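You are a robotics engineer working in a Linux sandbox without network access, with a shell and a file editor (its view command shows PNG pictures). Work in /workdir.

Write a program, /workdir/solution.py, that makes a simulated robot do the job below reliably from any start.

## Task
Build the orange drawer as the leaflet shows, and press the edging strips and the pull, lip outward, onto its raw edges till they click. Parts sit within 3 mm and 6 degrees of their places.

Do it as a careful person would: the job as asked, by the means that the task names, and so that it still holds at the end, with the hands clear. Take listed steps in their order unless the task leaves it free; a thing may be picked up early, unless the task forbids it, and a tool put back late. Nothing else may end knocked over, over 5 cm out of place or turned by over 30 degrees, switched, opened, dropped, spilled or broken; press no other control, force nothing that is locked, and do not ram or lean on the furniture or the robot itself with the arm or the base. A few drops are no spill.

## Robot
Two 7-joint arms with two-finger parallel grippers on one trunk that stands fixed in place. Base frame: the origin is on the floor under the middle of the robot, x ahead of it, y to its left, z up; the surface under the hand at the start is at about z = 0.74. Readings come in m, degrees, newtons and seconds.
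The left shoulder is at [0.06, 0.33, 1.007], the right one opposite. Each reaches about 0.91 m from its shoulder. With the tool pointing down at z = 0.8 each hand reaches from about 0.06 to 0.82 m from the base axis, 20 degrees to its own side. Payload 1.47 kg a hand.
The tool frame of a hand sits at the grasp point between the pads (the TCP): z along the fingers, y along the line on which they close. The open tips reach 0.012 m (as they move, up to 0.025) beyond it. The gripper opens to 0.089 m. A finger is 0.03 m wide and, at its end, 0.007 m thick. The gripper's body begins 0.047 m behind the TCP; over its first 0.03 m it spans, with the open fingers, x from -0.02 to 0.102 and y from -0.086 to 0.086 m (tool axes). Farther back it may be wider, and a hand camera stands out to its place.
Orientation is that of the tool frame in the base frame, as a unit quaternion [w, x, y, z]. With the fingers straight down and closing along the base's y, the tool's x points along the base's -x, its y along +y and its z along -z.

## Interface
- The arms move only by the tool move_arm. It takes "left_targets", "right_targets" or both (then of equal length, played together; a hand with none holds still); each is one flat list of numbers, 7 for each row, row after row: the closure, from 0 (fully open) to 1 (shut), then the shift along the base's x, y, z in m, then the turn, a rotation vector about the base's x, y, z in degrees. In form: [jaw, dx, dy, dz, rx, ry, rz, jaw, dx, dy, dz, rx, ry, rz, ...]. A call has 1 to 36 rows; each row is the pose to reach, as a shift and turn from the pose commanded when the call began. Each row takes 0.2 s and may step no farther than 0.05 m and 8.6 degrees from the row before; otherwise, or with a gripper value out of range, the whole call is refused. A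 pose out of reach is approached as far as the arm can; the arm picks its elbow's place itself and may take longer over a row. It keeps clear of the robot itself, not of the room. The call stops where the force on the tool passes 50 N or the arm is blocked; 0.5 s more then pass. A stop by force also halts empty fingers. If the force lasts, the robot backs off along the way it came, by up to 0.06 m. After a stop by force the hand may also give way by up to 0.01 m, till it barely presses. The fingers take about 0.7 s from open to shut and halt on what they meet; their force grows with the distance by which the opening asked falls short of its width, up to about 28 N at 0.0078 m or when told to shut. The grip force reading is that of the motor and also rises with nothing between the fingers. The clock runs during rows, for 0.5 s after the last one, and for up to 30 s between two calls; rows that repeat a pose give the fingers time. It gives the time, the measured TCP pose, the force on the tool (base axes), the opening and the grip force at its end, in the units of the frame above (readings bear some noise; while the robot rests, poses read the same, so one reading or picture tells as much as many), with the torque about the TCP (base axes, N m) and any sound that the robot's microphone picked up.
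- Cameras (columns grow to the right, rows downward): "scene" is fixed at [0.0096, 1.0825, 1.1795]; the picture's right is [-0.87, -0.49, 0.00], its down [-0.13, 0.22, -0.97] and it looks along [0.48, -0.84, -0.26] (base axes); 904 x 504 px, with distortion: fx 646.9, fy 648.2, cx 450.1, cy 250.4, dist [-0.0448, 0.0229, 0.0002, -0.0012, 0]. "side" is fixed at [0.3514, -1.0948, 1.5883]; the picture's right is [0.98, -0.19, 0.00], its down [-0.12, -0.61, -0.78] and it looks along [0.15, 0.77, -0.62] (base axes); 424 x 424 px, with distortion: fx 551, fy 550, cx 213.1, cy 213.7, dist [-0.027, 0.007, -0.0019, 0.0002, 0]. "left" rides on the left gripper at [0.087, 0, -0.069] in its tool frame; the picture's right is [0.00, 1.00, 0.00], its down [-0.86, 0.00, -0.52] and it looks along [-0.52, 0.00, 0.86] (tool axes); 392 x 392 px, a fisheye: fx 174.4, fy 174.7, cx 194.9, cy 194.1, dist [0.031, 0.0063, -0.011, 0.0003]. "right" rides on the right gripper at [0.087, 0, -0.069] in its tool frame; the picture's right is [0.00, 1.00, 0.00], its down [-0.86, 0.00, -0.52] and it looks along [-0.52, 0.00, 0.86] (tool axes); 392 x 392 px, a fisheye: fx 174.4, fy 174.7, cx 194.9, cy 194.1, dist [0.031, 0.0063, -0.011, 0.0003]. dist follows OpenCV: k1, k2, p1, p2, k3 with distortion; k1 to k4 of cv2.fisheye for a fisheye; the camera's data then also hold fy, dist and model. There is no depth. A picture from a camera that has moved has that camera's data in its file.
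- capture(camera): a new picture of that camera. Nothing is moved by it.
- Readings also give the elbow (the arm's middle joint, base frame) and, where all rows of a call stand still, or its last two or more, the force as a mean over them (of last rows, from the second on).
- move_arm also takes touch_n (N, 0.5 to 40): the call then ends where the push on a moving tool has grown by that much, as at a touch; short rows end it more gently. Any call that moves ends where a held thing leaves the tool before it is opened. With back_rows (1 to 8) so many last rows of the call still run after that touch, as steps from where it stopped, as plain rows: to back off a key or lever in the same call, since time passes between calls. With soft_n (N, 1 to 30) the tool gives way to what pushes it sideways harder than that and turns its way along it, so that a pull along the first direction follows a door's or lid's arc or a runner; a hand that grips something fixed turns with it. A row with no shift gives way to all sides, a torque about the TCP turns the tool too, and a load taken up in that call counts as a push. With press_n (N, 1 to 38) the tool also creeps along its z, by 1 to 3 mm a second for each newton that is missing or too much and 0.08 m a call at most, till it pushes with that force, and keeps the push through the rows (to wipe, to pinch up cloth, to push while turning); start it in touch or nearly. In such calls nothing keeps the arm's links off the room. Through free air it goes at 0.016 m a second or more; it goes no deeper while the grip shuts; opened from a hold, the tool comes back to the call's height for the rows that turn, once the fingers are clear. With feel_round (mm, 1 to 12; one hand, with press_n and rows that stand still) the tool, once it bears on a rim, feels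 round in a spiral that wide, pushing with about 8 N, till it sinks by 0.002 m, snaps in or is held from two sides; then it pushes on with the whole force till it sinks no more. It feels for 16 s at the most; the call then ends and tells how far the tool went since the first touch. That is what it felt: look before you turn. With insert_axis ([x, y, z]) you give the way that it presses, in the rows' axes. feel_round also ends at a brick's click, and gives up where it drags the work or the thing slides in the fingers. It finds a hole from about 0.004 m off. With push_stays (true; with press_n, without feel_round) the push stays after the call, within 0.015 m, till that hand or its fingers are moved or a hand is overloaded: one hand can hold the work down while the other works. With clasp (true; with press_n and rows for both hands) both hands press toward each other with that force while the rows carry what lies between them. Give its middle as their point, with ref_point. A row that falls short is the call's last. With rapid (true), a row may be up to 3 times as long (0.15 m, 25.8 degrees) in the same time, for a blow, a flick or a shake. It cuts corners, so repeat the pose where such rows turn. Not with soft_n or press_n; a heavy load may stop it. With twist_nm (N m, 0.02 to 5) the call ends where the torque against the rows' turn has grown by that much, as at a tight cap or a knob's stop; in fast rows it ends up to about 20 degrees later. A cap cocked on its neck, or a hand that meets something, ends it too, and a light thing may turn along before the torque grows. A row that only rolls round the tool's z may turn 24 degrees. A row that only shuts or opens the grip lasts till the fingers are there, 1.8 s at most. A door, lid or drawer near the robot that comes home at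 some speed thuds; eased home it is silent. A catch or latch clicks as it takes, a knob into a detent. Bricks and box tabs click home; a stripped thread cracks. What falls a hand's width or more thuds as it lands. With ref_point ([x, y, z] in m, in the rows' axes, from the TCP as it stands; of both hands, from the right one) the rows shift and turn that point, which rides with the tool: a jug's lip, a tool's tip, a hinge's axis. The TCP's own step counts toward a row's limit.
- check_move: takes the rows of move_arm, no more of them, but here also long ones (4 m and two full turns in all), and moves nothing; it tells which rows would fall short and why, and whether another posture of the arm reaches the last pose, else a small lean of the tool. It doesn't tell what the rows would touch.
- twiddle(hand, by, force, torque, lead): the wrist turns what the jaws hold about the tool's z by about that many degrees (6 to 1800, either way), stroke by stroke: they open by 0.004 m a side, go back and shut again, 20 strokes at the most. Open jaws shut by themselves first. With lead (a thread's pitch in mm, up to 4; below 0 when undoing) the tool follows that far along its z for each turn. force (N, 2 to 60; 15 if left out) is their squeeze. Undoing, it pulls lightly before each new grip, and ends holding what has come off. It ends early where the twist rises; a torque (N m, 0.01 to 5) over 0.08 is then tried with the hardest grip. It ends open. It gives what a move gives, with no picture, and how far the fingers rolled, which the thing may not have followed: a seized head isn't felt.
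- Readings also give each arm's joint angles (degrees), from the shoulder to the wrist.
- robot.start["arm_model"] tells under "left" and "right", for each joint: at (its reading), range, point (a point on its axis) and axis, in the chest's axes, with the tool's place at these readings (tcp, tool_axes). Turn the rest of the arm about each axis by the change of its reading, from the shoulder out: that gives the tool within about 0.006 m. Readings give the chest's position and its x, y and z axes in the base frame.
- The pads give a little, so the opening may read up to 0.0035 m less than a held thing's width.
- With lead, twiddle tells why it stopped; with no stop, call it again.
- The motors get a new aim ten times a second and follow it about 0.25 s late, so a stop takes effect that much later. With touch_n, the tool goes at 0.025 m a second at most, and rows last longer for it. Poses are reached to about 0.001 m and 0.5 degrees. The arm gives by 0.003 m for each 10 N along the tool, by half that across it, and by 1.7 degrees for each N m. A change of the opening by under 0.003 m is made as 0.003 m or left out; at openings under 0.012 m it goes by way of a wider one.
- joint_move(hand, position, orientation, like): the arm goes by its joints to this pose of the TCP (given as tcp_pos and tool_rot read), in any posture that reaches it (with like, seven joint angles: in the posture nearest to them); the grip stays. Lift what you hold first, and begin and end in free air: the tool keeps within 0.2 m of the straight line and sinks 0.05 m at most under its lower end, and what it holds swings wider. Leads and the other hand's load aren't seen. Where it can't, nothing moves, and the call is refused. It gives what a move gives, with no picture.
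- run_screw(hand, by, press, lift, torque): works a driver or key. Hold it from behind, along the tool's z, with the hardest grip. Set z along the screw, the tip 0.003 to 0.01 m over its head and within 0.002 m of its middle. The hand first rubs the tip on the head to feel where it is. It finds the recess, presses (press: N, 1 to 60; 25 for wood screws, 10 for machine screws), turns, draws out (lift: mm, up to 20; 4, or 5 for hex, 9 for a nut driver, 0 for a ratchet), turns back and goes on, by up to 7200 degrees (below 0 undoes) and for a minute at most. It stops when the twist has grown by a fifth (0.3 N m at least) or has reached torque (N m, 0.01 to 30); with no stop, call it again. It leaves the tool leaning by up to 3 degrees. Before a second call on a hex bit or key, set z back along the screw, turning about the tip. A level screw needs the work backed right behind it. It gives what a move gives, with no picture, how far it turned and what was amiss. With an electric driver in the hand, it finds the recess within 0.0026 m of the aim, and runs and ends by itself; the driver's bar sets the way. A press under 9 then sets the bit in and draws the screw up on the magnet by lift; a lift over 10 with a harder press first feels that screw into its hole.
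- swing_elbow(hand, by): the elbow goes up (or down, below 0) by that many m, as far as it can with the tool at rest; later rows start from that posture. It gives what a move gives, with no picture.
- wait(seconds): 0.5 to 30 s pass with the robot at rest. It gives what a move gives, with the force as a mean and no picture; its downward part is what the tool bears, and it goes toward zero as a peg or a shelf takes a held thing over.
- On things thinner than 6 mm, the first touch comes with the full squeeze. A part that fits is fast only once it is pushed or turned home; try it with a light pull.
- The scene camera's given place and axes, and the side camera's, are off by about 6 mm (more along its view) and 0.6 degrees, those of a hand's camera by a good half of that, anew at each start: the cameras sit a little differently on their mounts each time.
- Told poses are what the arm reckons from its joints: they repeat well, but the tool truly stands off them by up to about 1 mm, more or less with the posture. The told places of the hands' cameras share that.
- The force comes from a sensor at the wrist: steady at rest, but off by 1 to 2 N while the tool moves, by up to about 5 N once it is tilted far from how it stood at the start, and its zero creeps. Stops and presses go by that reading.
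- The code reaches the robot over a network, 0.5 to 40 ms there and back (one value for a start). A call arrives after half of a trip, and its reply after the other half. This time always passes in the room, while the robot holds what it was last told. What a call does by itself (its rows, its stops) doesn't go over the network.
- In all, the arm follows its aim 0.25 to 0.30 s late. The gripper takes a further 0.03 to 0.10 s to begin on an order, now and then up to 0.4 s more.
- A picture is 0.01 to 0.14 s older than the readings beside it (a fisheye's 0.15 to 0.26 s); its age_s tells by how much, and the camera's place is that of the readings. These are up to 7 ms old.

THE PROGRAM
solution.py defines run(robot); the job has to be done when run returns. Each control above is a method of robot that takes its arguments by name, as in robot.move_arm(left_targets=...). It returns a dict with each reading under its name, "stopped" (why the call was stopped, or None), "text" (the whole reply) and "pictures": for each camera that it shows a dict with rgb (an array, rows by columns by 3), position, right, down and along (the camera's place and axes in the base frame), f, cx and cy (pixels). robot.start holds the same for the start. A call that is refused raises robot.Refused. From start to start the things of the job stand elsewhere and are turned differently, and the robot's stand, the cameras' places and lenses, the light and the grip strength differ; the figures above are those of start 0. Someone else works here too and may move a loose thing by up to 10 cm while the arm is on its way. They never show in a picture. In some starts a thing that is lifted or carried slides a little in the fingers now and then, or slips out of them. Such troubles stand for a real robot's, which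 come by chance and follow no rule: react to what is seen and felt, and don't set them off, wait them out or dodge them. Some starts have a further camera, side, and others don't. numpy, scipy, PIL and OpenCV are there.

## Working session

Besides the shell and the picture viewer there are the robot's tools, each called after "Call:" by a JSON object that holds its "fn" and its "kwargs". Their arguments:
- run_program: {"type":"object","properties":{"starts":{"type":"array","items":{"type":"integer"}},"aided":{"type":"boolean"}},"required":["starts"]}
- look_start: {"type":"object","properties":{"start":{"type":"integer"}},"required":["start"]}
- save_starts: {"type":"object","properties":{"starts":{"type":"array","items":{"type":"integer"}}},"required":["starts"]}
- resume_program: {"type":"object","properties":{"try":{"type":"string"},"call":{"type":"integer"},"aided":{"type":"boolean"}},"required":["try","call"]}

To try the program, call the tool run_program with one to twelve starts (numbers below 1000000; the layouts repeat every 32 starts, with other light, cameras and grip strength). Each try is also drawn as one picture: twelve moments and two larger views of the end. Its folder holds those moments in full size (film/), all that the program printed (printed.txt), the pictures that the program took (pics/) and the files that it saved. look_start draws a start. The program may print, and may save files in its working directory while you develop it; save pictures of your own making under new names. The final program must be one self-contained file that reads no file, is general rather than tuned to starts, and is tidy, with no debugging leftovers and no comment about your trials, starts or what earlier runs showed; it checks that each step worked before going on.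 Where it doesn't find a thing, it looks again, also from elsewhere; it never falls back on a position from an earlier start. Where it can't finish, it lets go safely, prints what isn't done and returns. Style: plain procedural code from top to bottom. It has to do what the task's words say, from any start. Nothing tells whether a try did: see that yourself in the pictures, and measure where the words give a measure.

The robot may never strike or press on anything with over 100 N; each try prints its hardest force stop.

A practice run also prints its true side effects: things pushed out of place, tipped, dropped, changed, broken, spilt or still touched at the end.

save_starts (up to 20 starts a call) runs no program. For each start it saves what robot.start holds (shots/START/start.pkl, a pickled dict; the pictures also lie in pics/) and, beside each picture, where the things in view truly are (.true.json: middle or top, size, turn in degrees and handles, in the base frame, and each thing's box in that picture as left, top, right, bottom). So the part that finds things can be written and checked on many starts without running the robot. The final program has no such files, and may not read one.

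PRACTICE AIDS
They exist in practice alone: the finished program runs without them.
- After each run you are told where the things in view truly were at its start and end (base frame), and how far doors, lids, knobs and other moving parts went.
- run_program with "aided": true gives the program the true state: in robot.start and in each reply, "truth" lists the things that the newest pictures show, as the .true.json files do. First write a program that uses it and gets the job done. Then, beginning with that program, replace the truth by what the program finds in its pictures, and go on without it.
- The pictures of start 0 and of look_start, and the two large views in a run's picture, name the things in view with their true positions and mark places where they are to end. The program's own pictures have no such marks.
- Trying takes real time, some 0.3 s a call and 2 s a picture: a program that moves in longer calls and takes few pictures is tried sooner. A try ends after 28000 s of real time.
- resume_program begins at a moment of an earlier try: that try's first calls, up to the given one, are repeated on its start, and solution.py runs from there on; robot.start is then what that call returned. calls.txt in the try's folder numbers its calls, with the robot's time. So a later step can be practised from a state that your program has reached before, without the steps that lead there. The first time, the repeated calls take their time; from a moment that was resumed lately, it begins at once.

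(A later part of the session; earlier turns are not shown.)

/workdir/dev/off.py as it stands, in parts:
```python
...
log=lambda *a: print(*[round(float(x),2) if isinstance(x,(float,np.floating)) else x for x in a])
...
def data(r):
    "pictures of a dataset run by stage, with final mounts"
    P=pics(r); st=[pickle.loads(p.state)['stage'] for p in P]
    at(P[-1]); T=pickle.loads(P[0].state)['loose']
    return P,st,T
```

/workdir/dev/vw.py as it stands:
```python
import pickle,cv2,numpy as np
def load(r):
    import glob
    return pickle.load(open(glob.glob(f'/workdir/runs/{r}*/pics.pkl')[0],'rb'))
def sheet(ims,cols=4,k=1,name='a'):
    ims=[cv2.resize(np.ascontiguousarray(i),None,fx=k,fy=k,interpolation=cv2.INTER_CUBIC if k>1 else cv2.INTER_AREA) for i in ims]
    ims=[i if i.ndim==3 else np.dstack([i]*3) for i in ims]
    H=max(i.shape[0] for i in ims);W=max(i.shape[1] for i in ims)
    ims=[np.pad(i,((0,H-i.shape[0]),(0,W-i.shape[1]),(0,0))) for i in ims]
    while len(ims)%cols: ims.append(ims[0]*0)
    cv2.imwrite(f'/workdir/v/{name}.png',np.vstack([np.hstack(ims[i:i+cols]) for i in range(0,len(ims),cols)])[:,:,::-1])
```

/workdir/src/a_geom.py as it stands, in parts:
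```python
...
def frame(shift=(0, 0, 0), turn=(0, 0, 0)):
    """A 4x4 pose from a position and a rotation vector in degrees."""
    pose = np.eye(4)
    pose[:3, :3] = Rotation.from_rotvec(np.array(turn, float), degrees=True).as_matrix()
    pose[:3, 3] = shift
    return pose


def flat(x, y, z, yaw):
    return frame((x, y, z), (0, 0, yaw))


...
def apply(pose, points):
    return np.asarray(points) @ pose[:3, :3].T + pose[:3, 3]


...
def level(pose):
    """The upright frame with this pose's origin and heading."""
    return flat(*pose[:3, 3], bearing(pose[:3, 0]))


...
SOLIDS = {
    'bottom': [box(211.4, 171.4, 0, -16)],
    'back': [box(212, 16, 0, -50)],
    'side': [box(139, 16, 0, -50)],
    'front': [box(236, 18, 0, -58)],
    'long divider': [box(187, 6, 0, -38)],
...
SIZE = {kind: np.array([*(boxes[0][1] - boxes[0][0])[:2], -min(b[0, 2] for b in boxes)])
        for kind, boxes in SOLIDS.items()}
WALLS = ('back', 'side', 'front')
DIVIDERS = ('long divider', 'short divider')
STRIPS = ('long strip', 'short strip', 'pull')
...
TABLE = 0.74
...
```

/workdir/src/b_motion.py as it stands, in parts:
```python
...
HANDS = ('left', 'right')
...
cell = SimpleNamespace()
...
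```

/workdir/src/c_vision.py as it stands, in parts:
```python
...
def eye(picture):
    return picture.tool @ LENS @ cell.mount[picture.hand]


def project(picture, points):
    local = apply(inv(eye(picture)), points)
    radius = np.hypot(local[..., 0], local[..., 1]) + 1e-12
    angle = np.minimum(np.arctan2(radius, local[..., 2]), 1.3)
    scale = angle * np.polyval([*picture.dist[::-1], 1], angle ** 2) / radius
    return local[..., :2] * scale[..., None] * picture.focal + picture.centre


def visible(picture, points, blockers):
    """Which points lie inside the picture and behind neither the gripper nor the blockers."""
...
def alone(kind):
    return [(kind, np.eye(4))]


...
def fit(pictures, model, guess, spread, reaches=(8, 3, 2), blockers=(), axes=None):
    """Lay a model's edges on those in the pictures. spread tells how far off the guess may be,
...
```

View /workdir/v/a.png

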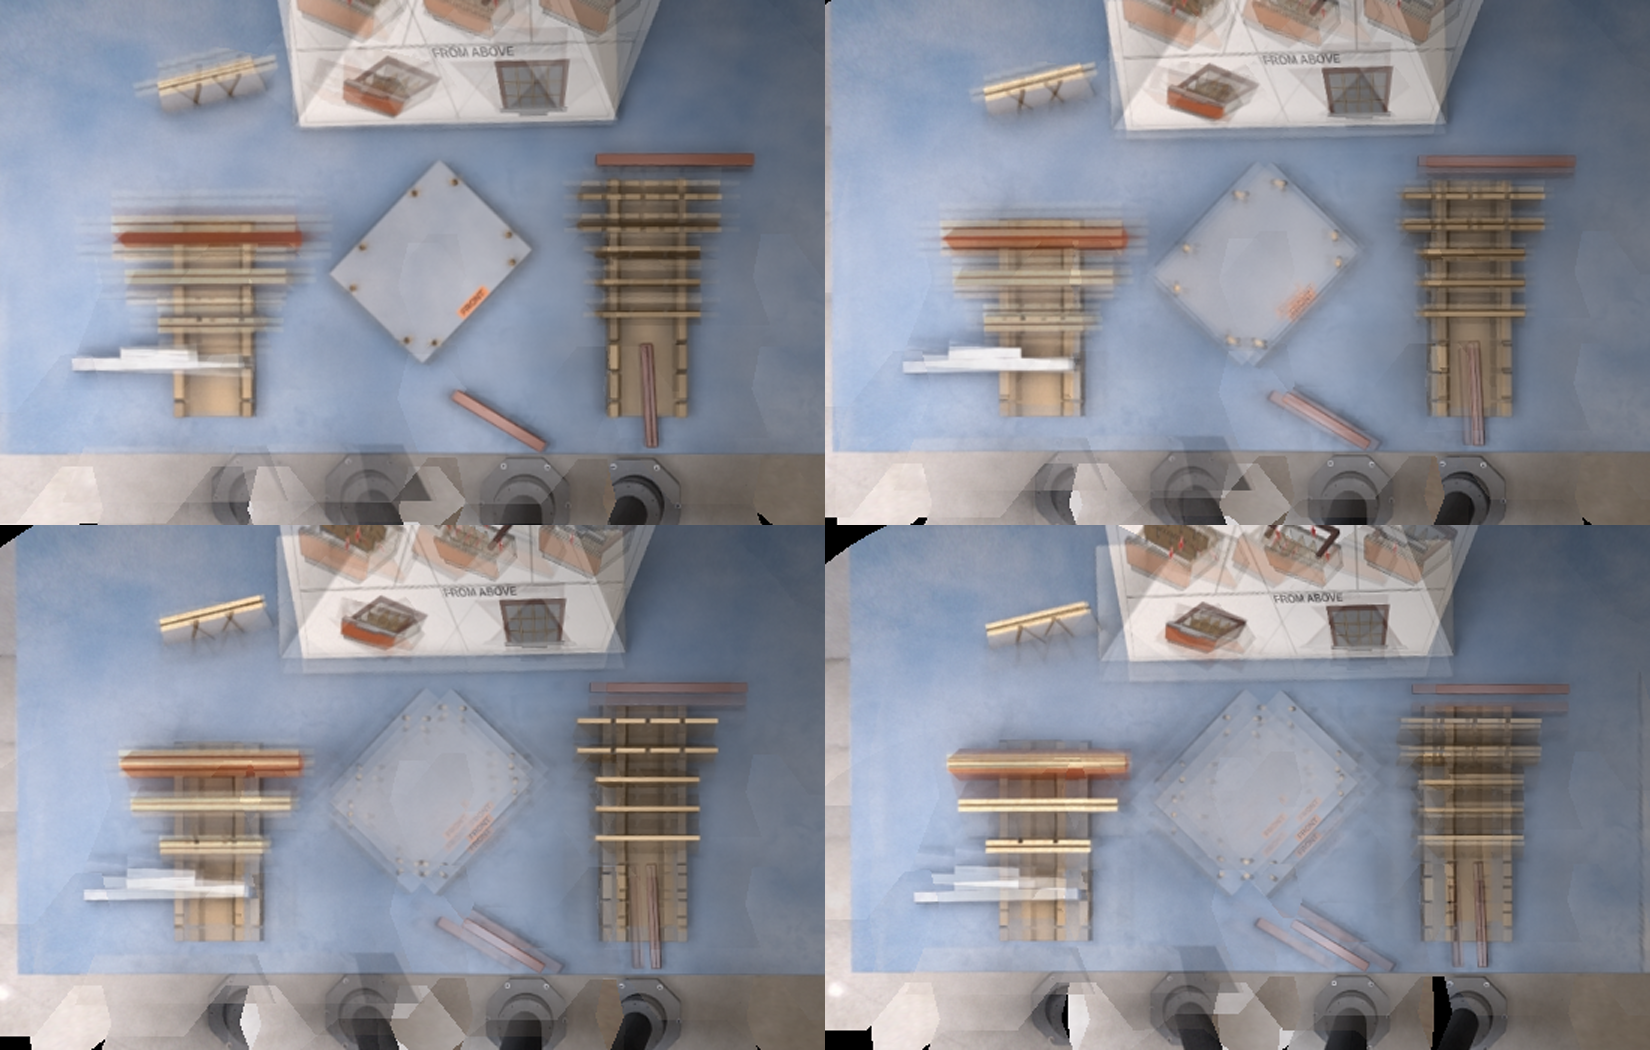

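```bash
cd /workdir; cat > src/d_search.py <<'E'
# ---------------------------------------------------------------- finding parts

GRID = 0.002
WORK_AREA = np.array([[0.1, -0.62], [1.02, 0.7]])
TOP_LOOK = {'bottom': 'pale', 'pull': 'pale', 'long strip': 'red', 'short strip': 'red'}
FACE_LOOK = {'back': 'pale', 'side': 'pale', 'front': 'red'}


def likeness(colour, look):
    """How much colours look like raw wood, like the red parts, like the pale ones or like the table."""
    brightness = np.maximum(colour[..., 0], 0) + 10
    warm, green = colour[..., 1] / brightness, colour[..., 2] / brightness
    if look == 'wood':
        return np.log(brightness) + 2 * green + np.clip(warm, 0, 0.27) * 1.6
    if look == 'red':
        return np.minimum(0.3 * warm - 5 * green, 0.7)
    if look == 'pale':
        return np.log(brightness) - 2 * np.clip(abs(warm), 0.03, 0.25)
    return (warm < -0.09).astype(np.float32)


def colours(picture, points):
    pixels = project(picture, points).astype(np.float32)
    samples = cv2.remap(picture.image, pixels.reshape(1, -1, 2), None, cv2.INTER_LINEAR)
    return samples.reshape(*pixels.shape[:-1], 3)


def top_view(pictures, look, height, area):
    """A map of the likeness in a level plane, in which only what lies in that plane is sharp."""
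    size = np.ceil((area[1] - area[0]) / GRID / 4).astype(int)
    x, y = (area[0, a] + (np.arange(size[a]) * 4 + 1.5) * GRID for a in range(2))
    points = np.stack([*np.meshgrid(x, y), np.full(size[::-1], height)], axis=-1)
    total, weights = 0, 1e-9
    for picture in pictures:
        weight = visible(picture, points, []) / np.linalg.norm(points - eye(picture)[:3, 3], axis=-1) ** 4
        coarse = np.dstack([project(picture, points), weight]).astype(np.float32)
        fine = cv2.resize(coarse, None, fx=4, fy=4)
        total += fine[..., 2] * cv2.remap(likeness(picture.image, look), fine[..., 0], fine[..., 1], cv2.INTER_LINEAR)
        weights += fine[..., 2]
    return total / weights


def rectangles(view, area, length, width, count):
    """The places (contrast, x, y, yaw) where a rectangle stands out most from all that borders on it."""
    def mean(image, along, across):
        return cv2.blur(image, (int(along / GRID / 2) * 2 + 1, int(across / GRID / 2) * 2 + 1))

    def either(image, distance, axis, choose):
        return choose(*(np.roll(image, way * round(distance / GRID), axis) for way in (-1, 1)))

    found, middle = [], np.array(view.shape[::-1]) / 2
    for yaw in range(0, 180, 3):
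        turn = flat(0, 0, 0, yaw)[:2, :2]
        half = abs(turn.T) @ middle
        back = np.c_[turn, middle - turn @ half]
        turned = cv2.warpAffine(view, back, (2 * half).astype(int), flags=cv2.WARP_INVERSE_MAP | cv2.INTER_LINEAR,
                                borderMode=cv2.BORDER_REPLICATE)
        stripe, patch = mean(turned, length, 0.004), mean(turned, 0.012, width - 0.003)
        inner = cv2.erode(mean(patch, 0.03, 0), np.ones((1, int((length - 0.04) / GRID) | 1)))
        flanks = inner - either(stripe, width / 2 + 0.005, 0, np.maximum)
        ends = np.minimum(inner, either(patch, length / 2 - 0.008, 1, np.minimum))
        ends -= either(patch, length / 2 + 0.008, 1, np.maximum)
        contrast = 0.8 * np.minimum(flanks, ends) + 0.1 * (flanks + ends)
        for _ in range(count):
            _, best, _, (column, row) = cv2.minMaxLoc(contrast)
            found.append((best, *(area[0] + back @ [column, row, 1] * GRID), yaw))
            contrast[max(0, row - 8):row + 9, max(0, column - 30):column + 31] = -9
    return found


def sightings(pictures, kind, area, fallen, count):
    """Rough poses at which the pictures may show such a part, the likeliest first."""
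    length, width, height = SIZE[kind]
    postures = [(0, TOP_LOOK.get(kind, 'wood'), width, height, rest)
                for rest in ((0,) if kind == 'bottom' else (-0.002, 0.012) if kind in STRIPS else (0, 0.006))]
    if fallen and kind in WALLS + DIVIDERS:
        postures += [(90, FACE_LOOK.get(kind, 'wood'), height, width, rest) for rest in (0, 0.02)]
    found = []
    for roll, look, across, tall, rest in postures:
        view = top_view(pictures, look, TABLE + rest + tall, area)
        for contrast, x, y, yaw in rectangles(view, area, length, across, count):
            pose = flat(x, y, TABLE + rest + tall / 2, yaw) @ frame(turn=(roll, 0, 0)) @ frame((0, 0, height / 2))
            found.append(SimpleNamespace(kind=kind, pose=pose, contrast=contrast))
    best = []
    for part in sorted(found, key=lambda part: -part.contrast):
        if len(best) < count and all(np.linalg.norm((part.pose - other.pose)[:2, 3]) > 0.022 for other in best):
            best.append(part)
    return best
E
cd dev; cat > s1.py <<'E'
from off import *
N={'side':2,'long divider':2,'short divider':3,'short strip':2}
for d in sorted(glob.glob('../runs/009*'))[int(sys.argv[1])::2]:
    P,st,T=data(d.split('/')[-1]); V=[p for p,s in zip(P,st) if s=='survey']; t=time.time(); out=''
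    for kind in SOLIDS:
        tr=[q.pose for q in T if q.kind==kind] or [cell.drawer]
        if kind=='bottom': m=cell.mount; cell.mount={h:np.eye(4) for h in HANDS}; S=sightings(P[:3],kind,WORK_AREA,0,2); cell.mount=m
        else: S=sightings(V,kind,WORK_AREA,False,len(tr)+1)
        out+=' |'+kind[0]+kind.split()[-1][:2]
        for s in S:
            e=min(np.linalg.norm((s.pose-q)[:2,3]) for q in tr)*1000
            out+=f' {s.contrast*100:.0f}'+(f'({e:.0f})' if e<20 else 'x')
    print(d[-7:],out,round(time.time()-t))
E
export OMP_NUM_THREADS=1; python3 s1.py 0 > /tmp/o0 & python3 s1.py 1 > /tmp/o1; wait; cat /tmp/o0 /tmp/o1
```

```text
_start0  |bbo 45x 44x |bba 53(3) 44x |ssi 61x 48x 48x |ffr 57(2) 56x |ldi 66x 63x 61x |sdi 88(1) 70(1) 67x 64x |lst 34(1) 8x |sst 42(1) 38(2) 12x |ppu 47x 47x 14
start13  |bbo 61x 59x |bba 56(1) 42x |ssi 56(1) 54(1) 53x |ffr 71(6) 42x |ldi 102x 76x 76x |sdi 179x 157x 133x 99x |lst 39(1) 10x |sst 45(1) 31(1) 13x |ppu 73x 70x 12
start23  |bbo 55x 54x |bba 51x 50(1) |ssi 57(0) 47x 45x |ffr 56(1) 37x |ldi 135x 128x 69x |sdi 133x 133x 117x 112x |lst 39(1) 9x |sst 49(2) 40(1) 16x |ppu 93x 53(2) 12
start28  |bbo 53x 51x |bba 49x 49x |ssi 47x 46x 45(3) |ffr 49x 49x |ldi 65(2) 57x 57x |sdi 84(1) 68(1) 66(1) 65x |lst 40(1) 13x |sst 46(1) 34(1) 12x |ppu 42x 41x 12
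_start5  |bbo 51x 51x |bba 45(1) 43x |ssi 51(1) 48(3) 41x |ffr 50x 50x |ldi 62(1) 58(3) 54x |sdi 83(1) 78(1) 73(1) 54x |lst 43(1) 8x |sst 37(1) 35(1) 13x |ppu 35x 34x 12
_start7  |bbo 56x 56x |bba 47x 45x |ssi 58(1) 46x 46(1) |ffr 58(1) 48x |ldi 126x 126x 108x |sdi 270x 125x 122x 122x |lst 40(1) 11x |sst 47(1) 43(3) 13x |ppu 79x 77x 12
start12  |bbo 51x 49x |bba 49(1) 46x |ssi 58(1) 49x 47(1) |ffr 64(2) 48x |ldi 56x 56x 56x |sdi 67(1) 65(2) 64(1) 56x |lst 36(2) 8x |sst 42(1) 35(1) 11x |ppu 42x 41x 14
start17  |bbo 56x 54x |bba 45x 45(0) |ssi 60x 53(1) 49x |ffr 43x 42x |ldi 92x 90x 67x |sdi 105x 105x 104x 101x |lst 41(1) 11x |sst 36(4) 34(2) 14x |ppu 40(2) 31x 13
start25  |bbo 62x 60x |bba 48(1) 44x |ssi 57(1) 48(1) 43x |ffr 50(1) 47x |ldi 61(3) 59(1) 55x |sdi 79(1) 74(1) 69(1) 59x |lst 36(1) 13x |sst 34(1) 33(1) 19x |ppu 74x 70x 12
_start4  |bbo 55x 55x |bba 45x 41x |ssi 63x 55x 51(2) |ffr 51(1) 40x |ldi 68(1) 64x 63x |sdi 81(1) 81(1) 72(1) 67x |lst 36(1) 6x |sst 42(0) 39(1) 12x |ppu 61x 50(4) 12
_start6  |bbo 60x 59x |bba 77x 67x |ssi 64x 64x 64x |ffr 39x 39(1) |ldi 59(1) 58(1) 54x |sdi 69(1) 65(1) 58(1) 53x |lst 38(0) 8x |sst 39(1) 31(2) 10x |ppu 43x 43x 12
_start8  |bbo 55x 53x |bba 47x 46x |ssi 46x 46x 46x |ffr 58(3) 48x |ldi 57x 57x 55x |sdi 71(1) 62(2) 59(1) 56x |lst 38(1) 10x |sst 41(0) 33(4) 14x |ppu 42(2) 42x 12
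```

```bash
cd /workdir; python3 - <<'E'
s=open('src/d_search.py').read()
s=s.replace("    return total / weights\n","""    usual = np.median((total / weights)[weights >= np.mean(weights)])
    return (total + 4 * usual) / (weights + 4)
""")
open('src/d_search.py','w').write(s)
E
cd dev; python3 - <<'E'
from off import *
ims=[]
for r in ('009_start0','009_start17'):
    P,st,T=data(r); V=[p for p,s in zip(P,st) if s=='survey']
    for kind,look,h,Q in (('side','wood',.79,V),('pull','pale',.767,V),('bottom','pale',.756,P[:3])):
        v=top_view(Q,look,h,WORK_AREA); im=np.dstack([np.clip((v-np.median(v))*150+128,0,255).astype(np.uint8)]*3)
        for s in sightings(Q,kind,WORK_AREA,0,4):
            c=(apply(s.pose,[(x*SIZE[kind][0]/2,y*SIZE[kind][1]/2,0) for x,y in ((1,1),(1,-1),(-1,-1),(-1,1))])[:,:2]-WORK_AREA[0])/GRID
            cv2.polylines(im,[c.astype(np.int32)],True,(255,0,0))
        ims.append(im)
sheet(ims,3,1,'a')
E
```

```text
(no output)
```

View /workdir/v/a.png

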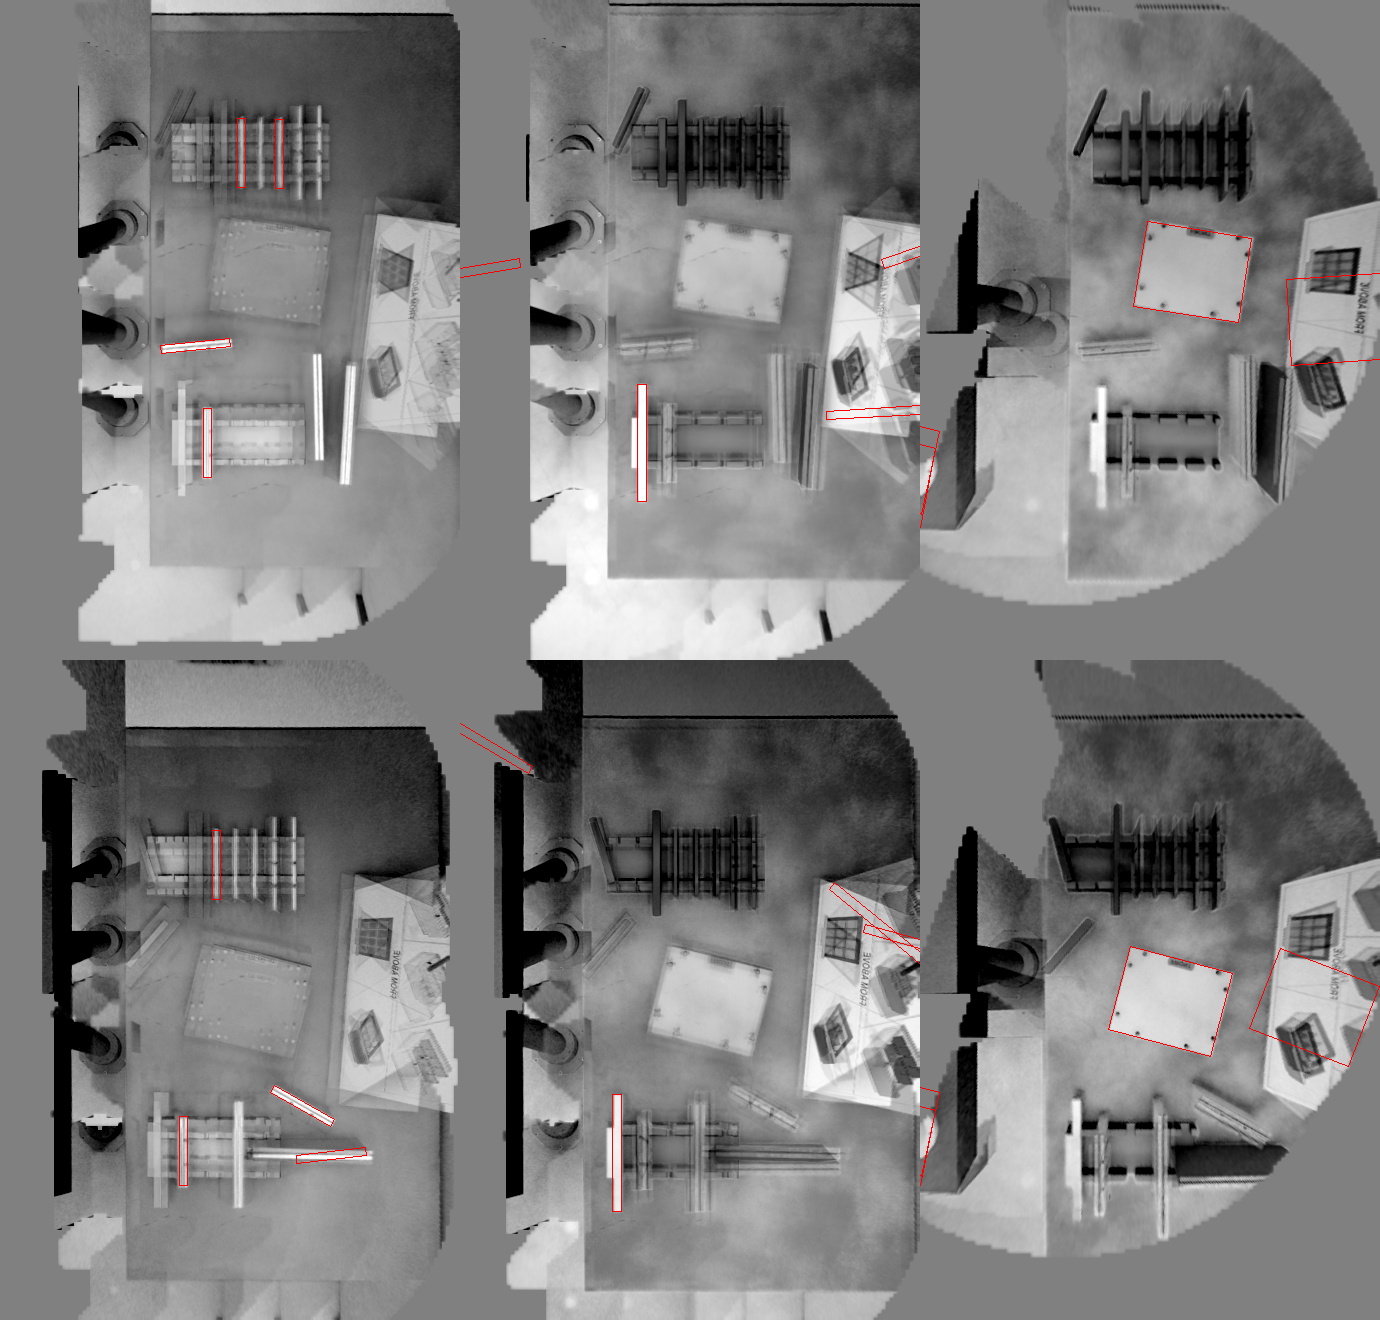

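```bash
cd /workdir; python3 - <<'E'
s=open('src/d_search.py').read()
s=s.replace("borderMode=cv2.BORDER_REPLICATE","borderValue=usual").replace("found, middle = [], np.array(view.shape[::-1]) / 2","found, middle, usual = [], np.array(view.shape[::-1]) / 2, float(np.median(view))")
s+='''

def nearest(pictures, pose, count):
    """The pictures that show a place from closest by."""
    points = apply(pose, [(x, 0, 0) for x in (-0.06, 0, 0.06)])
    showing = [picture for picture in pictures if visible(picture, points, []).sum() > 1]
    return sorted(showing, key=lambda picture: np.linalg.norm((eye(picture) - pose)[:3, 3]))[:count] or pictures[:1]


def centred(kind, pose):
    """Axes in the middle of a part, x along it and z upright."""
    return level(pose @ frame((0, 0, -SIZE[kind][2] / 2)))


def refine(pictures, part, blockers):
    """Lay a sighted part's edges on those in the pictures, and note how well they agree."""
    pictures = nearest(pictures, part.pose, 5)
    spread = (2, 1.5, 3, 0.3, 1.5, 1)
    seen = fit(pictures, alone(part.kind), part.pose, spread, (6, 3, 2), blockers, centred(part.kind, part.pose))
    part.pose, part.score, part.ends = seen.pose, seen.score, seen.ends
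'''
open('src/d_search.py','w').write(s)
s=open('dev/s1.py').read()
s=s.replace("S=sightings(P[:3],kind,WORK_AREA,0,2); cell.mount=m","S=sightings(P[:3],kind,WORK_AREA,0,2); [refine(P[:3],s,[]) for s in S]; cell.mount=m").replace("len(tr)+1)","len(tr)+1); [refine(V,s,[]) for s in S]")
s=s.replace("""f' {s.contrast*100:.0f}'+(f'({e:.0f})' if e<20 else 'x')""","""f' {s.contrast*100:.0f}/{s.score*100:.0f}/{s.ends*100:.0f}'+('' if e<3 else f'({e:.0f})' if e<20 else 'x')""")
open('dev/s1.py','w').write(s)
E
cd dev; export OMP_NUM_THREADS=1; python3 s1.py 0 > /tmp/o0 & python3 s1.py 1 > /tmp/o1; wait; cat /tmp/o0 /tmp/o1
```

```text
_start0  |bbo 27/82/79(7) 11/25/28x |bba 53/78/70 15/28/14x |ssi 46/72/53 44/79/62 29/44/38x |ffr 56/81/71 19/23/24x |ldi 53/60/64 50/63/54 22/27/14x |sdi 88/62/56 70/65/57 62/62/67 39/49/25x |lst 34/76/61 8/41/19x |sst 41/65/60 38/61/44 12/52/30x |ppu 39/52/64 6/22/26x 14
start13  |bbo 12/16/8x 12/31/29x |bba 56/84/76 16/47/24x |ssi 55/78/66 54/73/59 22/39/27x |ffr 69/67/46(5) 12/38/28(18) |ldi 62/75/71 61/71/72 13/51/32x |sdi 63/77/78 63/73/78 49/77/79 41/65/53x |lst 39/77/70 10/36/34x |sst 45/79/69 31/75/69 13/50/18x |ppu 49/54/53 9/31/37x 14
start23  |bbo 25/74/64(3) 15/21/19x |bba 50/84/70 20/62/19x |ssi 56/73/70 44/83/73 31/37/34x |ffr 56/90/79 8/15/7x |ldi 63/70/82 62/66/76 13/52/25x |sdi 79/66/74 68/70/80 66/69/74 39/61/54x |lst 39/71/79 9/38/26x |sst 49/80/74 40/69/59 15/43/34x |ppu 53/56/78 13/28/18x 14
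start28  |bbo 12/84/81(4) 9/16/20x |bba 40/80/71 12/46/30x |ssi 44/81/70 44/77/73 26/44/33x |ffr 37/94/89 13/46/25x |ldi 65/80/77 55/80/76 18/43/26x |sdi 83/80/78 67/83/78 66/80/76 35/71/63x |lst 40/79/83 12/37/26x |sst 45/81/78 34/74/77 12/40/41x |ppu 10/51/56 7/0/0x 14
_start5  |bbo 18/65/82(3) 15/44/38x |bba 45/82/62 13/11/15x |ssi 51/82/73 48/71/71 22/45/35x |ffr 28/74/75 24/22/24x |ldi 62/83/77 58/84/76 10/32/33x |sdi 83/82/76 78/84/83 73/82/79 28/76/58x |lst 43/85/77 8/40/30x |sst 36/79/70 35/79/63 13/45/25x |ppu 14/79/67 9/22/36x 15
_start7  |bbo 27/58/73 11/12/16x |bba 40/81/76 15/35/9x |ssi 57/82/75 46/81/73 29/40/31x |ffr 57/89/90 15/18/10x |ldi 56/72/74 48/76/73 20/34/19x |sdi 81/79/88 70/77/79 70/75/88 34/68/58x |lst 40/79/85 11/35/18x |sst 47/71/52 43/79/78 13/65/39x |ppu 12/25/29x 5/24/35x 14
start12  |bbo 16/32/68(15) 11/24/22(14) |bba 49/78/65 15/62/24x |ssi 58/70/65 46/81/68 27/43/40x |ffr 63/88/75 18/25/5x |ldi 55/66/66 54/73/71 11/47/30x |sdi 67/66/73 65/69/69 64/72/69 30/52/46x |lst 35/80/75 8/41/34x |sst 41/63/61 35/72/73 11/73/39x |ppu 9/19/25x 7/24/19x 14
start17  |bbo 28/81/78(4) 12/33/35x |bba 44/72/57 11/59/35x |ssi 53/64/57 33/63/61 20/46/28x |ffr 36/85/68 11/29/31x |ldi 56/83/81 54/86/81 16/51/28x |sdi 82/84/76 79/83/83 66/85/79 37/47/44x |lst 40/82/80 11/41/41x |sst 36/70/52 33/74/72 13/55/27x |ppu 40/52/72 12/24/52x 15
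start25  |bbo 16/82/70(3) 12/32/14x |bba 48/86/74 15/60/23x |ssi 57/81/77 48/85/77 26/42/33x |ffr 49/89/78 21/25/14x |ldi 60/75/67 59/71/68 17/27/3x |sdi 78/73/59 74/75/70 68/70/62 31/42/29x |lst 36/76/67 13/44/49x |sst 34/75/69 33/71/69 18/54/58x |ppu 11/17/37x 9/54/45(5) 14
_start4  |bbo 17/62/76 13/27/23x |bba 37/73/59 11/31/25x |ssi 51/69/59 44/74/64 39/47/39x |ffr 51/82/66 8/19/23x |ldi 68/84/79 57/78/76 16/46/30x |sdi 81/76/75 81/80/75 72/78/82 38/72/58x |lst 35/85/81 6/39/33x |sst 41/72/69 39/76/75 12/81/48x |ppu 50/49/57 9/26/53x 15
_start6  |bbo 25/83/78 17/32/32x |bba 44/86/70 20/28/4x |ssi 55/68/67 29/76/61 18/39/25x |ffr 39/81/81 25/51/49x |ldi 59/70/68 58/72/70 27/41/21x |sdi 69/72/63 65/76/74 57/73/68 37/52/29x |lst 38/65/53 8/55/24x |sst 39/67/79 31/74/57 10/63/28x |ppu 9/41/42x 8/37/28x 15
_start8  |bbo 11/40/60x 9/23/17x |bba 33/84/77 14/54/32x |ssi 44/89/78 37/84/77 30/42/31x |ffr 58/91/78 10/13/14x |ldi 53/75/72 53/74/69 16/41/32x |sdi 71/74/78 61/78/77 58/73/78 37/67/54x |lst 38/71/72 10/33/32x |sst 41/77/68 33/67/52 13/45/22x |ppu 42/59/68 11/25/53x 15
```

```bash
cd /workdir/dev; python3 - <<'E'
from off import *
ims=[]
for r in (7,12,25,6,28):
    P,st,T=data(f'009_start{r}'); V=[p for p,s in zip(P,st) if s=='survey']
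    q=[q for q in T if q.kind=='pull'][0]; C=[p for p,s in zip(P,st) if s[0]=='close' and s[1].kind=='pull']
    for p in nearest(V,q.pose,2)+C[:3]:
        c=project(p,q.pose[:3,3]); ims.append(cv2.resize(cv2.getRectSubPix(p.rgb,(230,230),tuple(c)),(320,320),interpolation=cv2.INTER_CUBIC))
    v=top_view(V,'pale',.758,q.pose[:2,3]+[[-.16],[.16]]); ims.append(cv2.resize(np.clip((v-np.median(v))*150+128,0,255).astype(np.uint8),(320,320)))
sheet(ims,6,1,'a')
E
```

```text
(no output)
```

View /workdir/v/a.png

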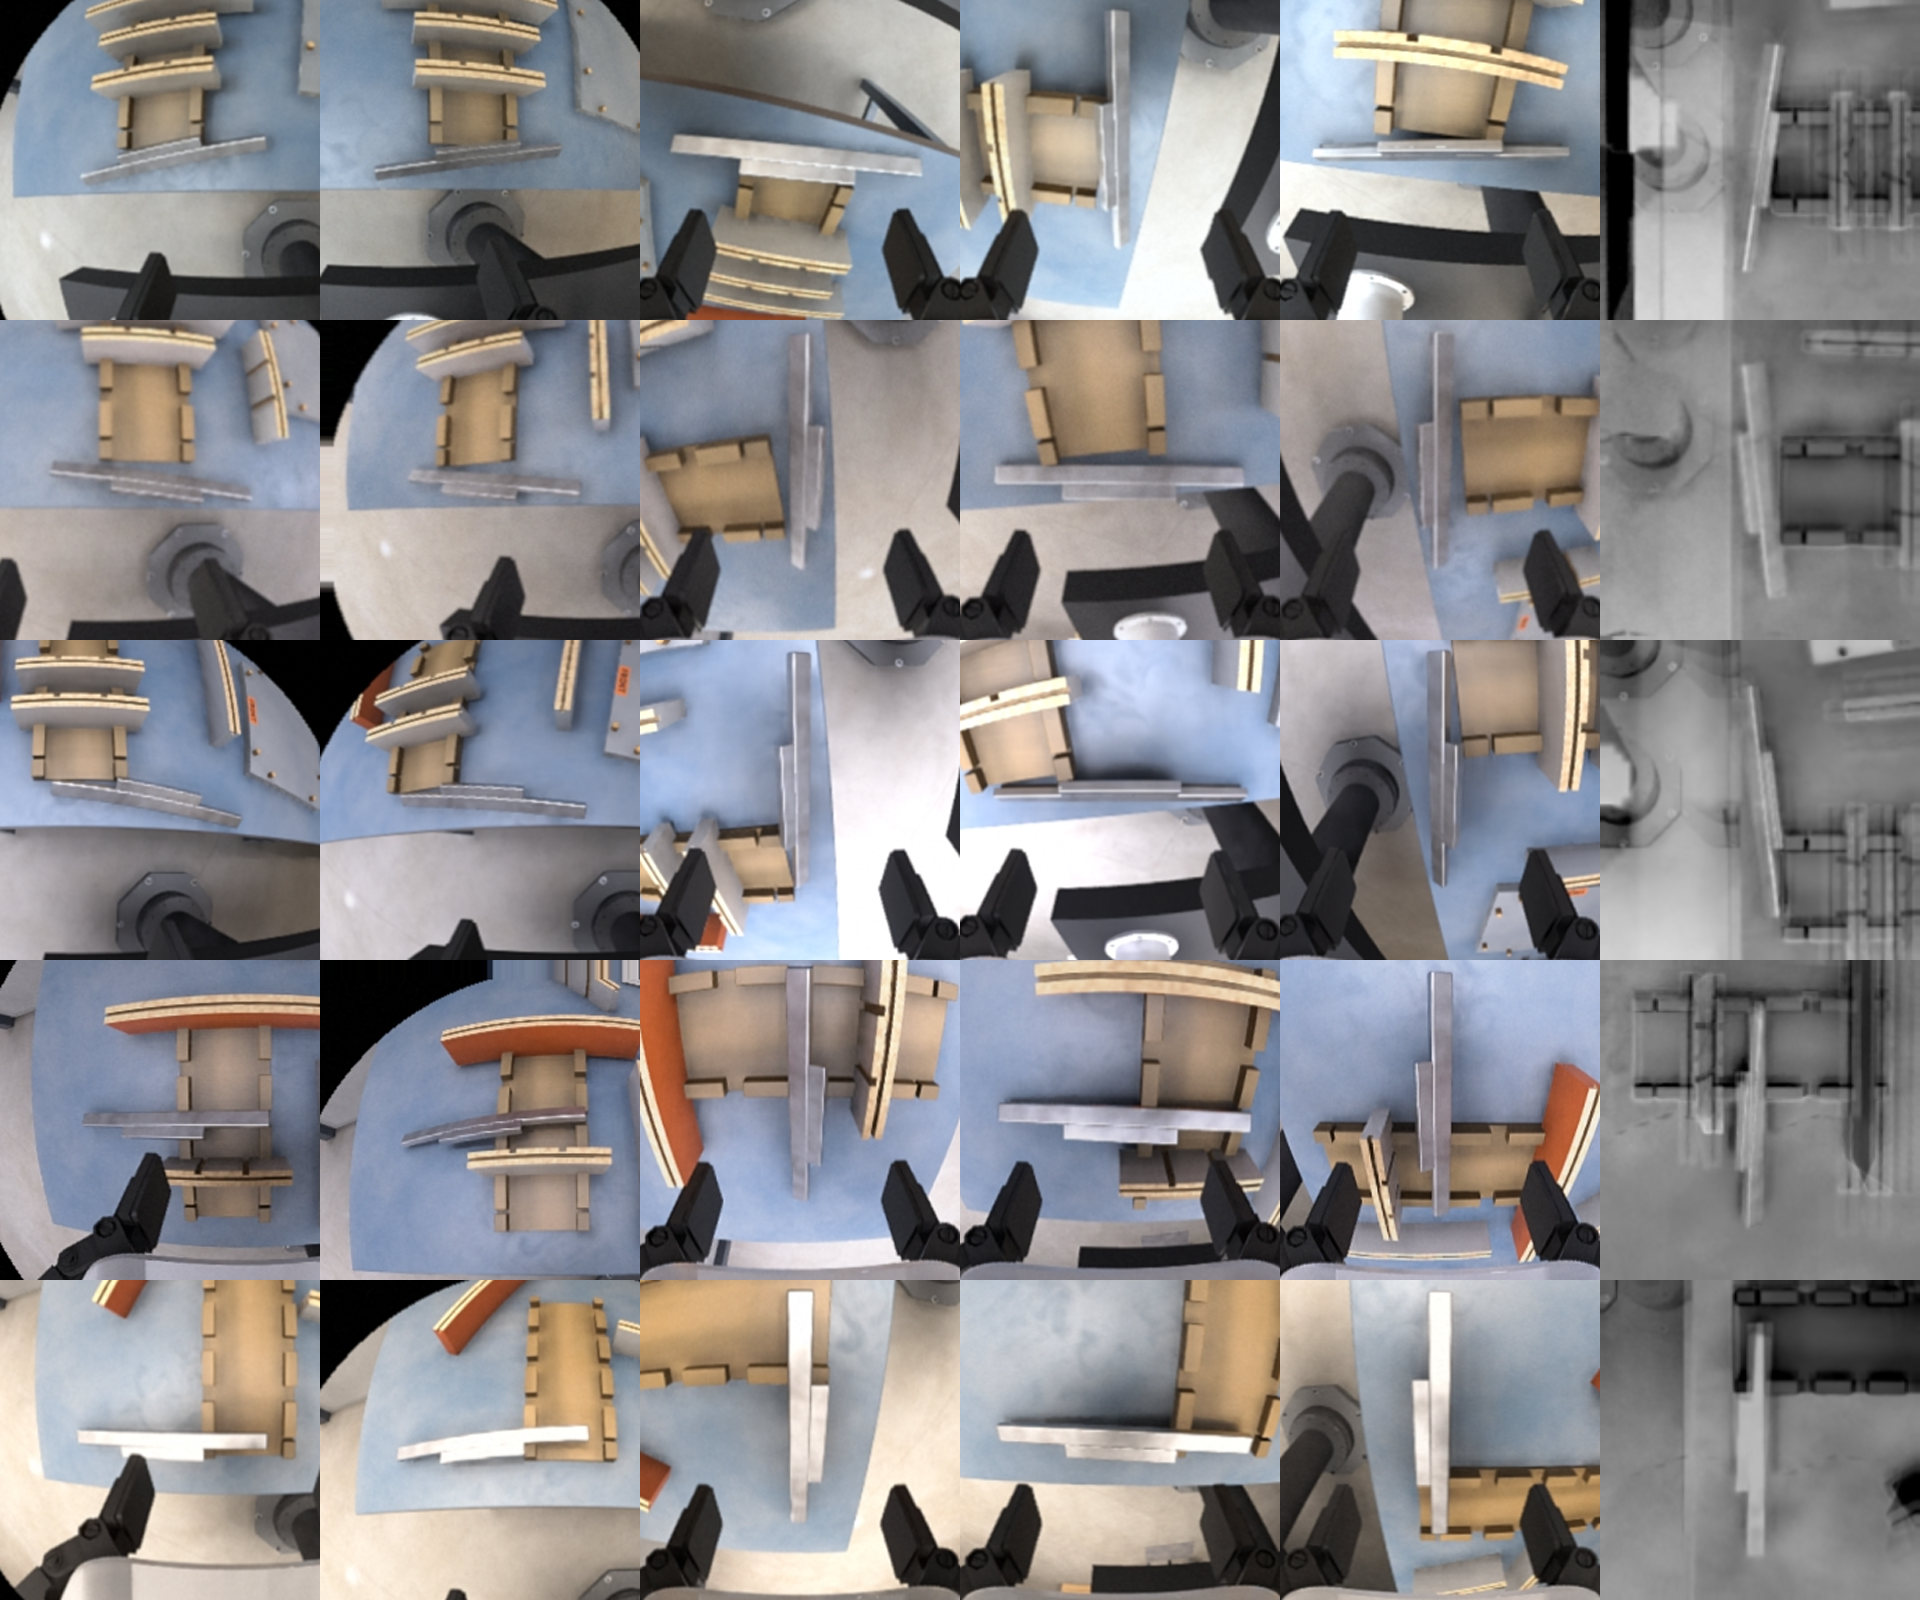

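```bash
cd /workdir/dev; cat > s2.py <<'E'
import off
from off import *
def mk(a,b,c):
    def likeness(colour, look):
        brightness = np.maximum(colour[..., 0], 0) + 10
        warm = colour[..., 1] / brightness
        return a*np.log(brightness) - 3*np.clip(abs(warm-b), c, b+.12)
    return likeness
for d in sorted(glob.glob('../runs/009*'))[int(sys.argv[1])::2]:
    P,st,T=data(d.split('/')[-1]); V=[p for p,s in zip(P,st) if s=='survey']; out=''
    for h in HANDS:
        c=np.array([np.median(colours(p,apply(cell.drawer,[(x,y,0) for x in (-.06,0,.06) for y in (-.05,0,.05)])),0) for p,s in zip(P,st) if s=='cal' and p.hand==h])
        c=c[:,1:]/c[:,:1]; out+=f' {c[:,0].mean():.2f}+-{c[:,0].std():.2f}'
        for p in V:
            if p.hand==h: p.image[...,1:]-=p.image[...,:1]*c.mean(0)
    q=[q for q in T if q.kind=='pull'][0]
    for a in ((0,.04,.03),(.2,.04,.03),(.2,.07,.05)):
        off.likeness=mk(*a); out+=' |'
        for s in sightings(V,'pull',WORK_AREA,False,3):
            e=np.linalg.norm((s.pose-q.pose)[:2,3])*1000
            out+=f' {s.contrast*100:.0f}'+(f'({e:.0f})' if e<20 else 'x')
    print(d[-7:],out)
E
export OMP_NUM_THREADS=1; python3 s2.py 0 > /tmp/o0 & python3 s2.py 1 > /tmp/o1; wait; cat /tmp/o0 /tmp/o1
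```

```text
_start0  -0.08+-0.00 0.01+-0.00 | 19(2) 4x 3x | 24(2) 4x 4x | 25(2) 5x 5x
start13  -0.04+-0.01 -0.01+-0.00 | 18(2) 6x 6x | 26(1) 6x 6x | 26(1) 6x 6x
start23  -0.05+-0.00 -0.06+-0.00 | 21(2) 6x 5x | 28(2) 8x 7x | 29(2) 10x 7x
start28  0.07+-0.00 0.03+-0.00 | 12(1) 12x 4x | 16(6) 11x 5x | 17(6) 12x 6x
_start5  -0.04+-0.01 -0.10+-0.01 | 8(10) 6x 6x | 11(6) 6x 6x | 11(8) 7x 7x
_start7  -0.02+-0.02 -0.04+-0.02 | 14(4) 4x 4x | 16(4) 5x 4x | 14(4) 5x 4x
start12  -0.05+-0.00 0.06+-0.01 | 16(2) 3x 3x | 16(2) 6x 5x | 17(3) 8x 7x
start17  -0.06+-0.00 -0.02+-0.01 | 19(2) 12x 6x | 24(2) 5x 5x | 25(2) 7x 7x
start25  -0.08+-0.01 -0.07+-0.01 | 15(4) 4x 4x | 16(4) 5x 5x | 17(4) 6x 5x
_start4  -0.10+-0.00 -0.08+-0.01 | 22(4) 3x 3x | 27(4) 4x 4x | 29(4) 9x 6x
_start6  -0.08+-0.00 -0.06+-0.01 | 11(3) 10x 8x | 9(5) 8x 4x | 12(3) 10x 5x
_start8  -0.01+-0.00 0.04+-0.01 | 19(2) 5x 3x | 27(2) 6x 5x | 27(2) 9x 5x
```

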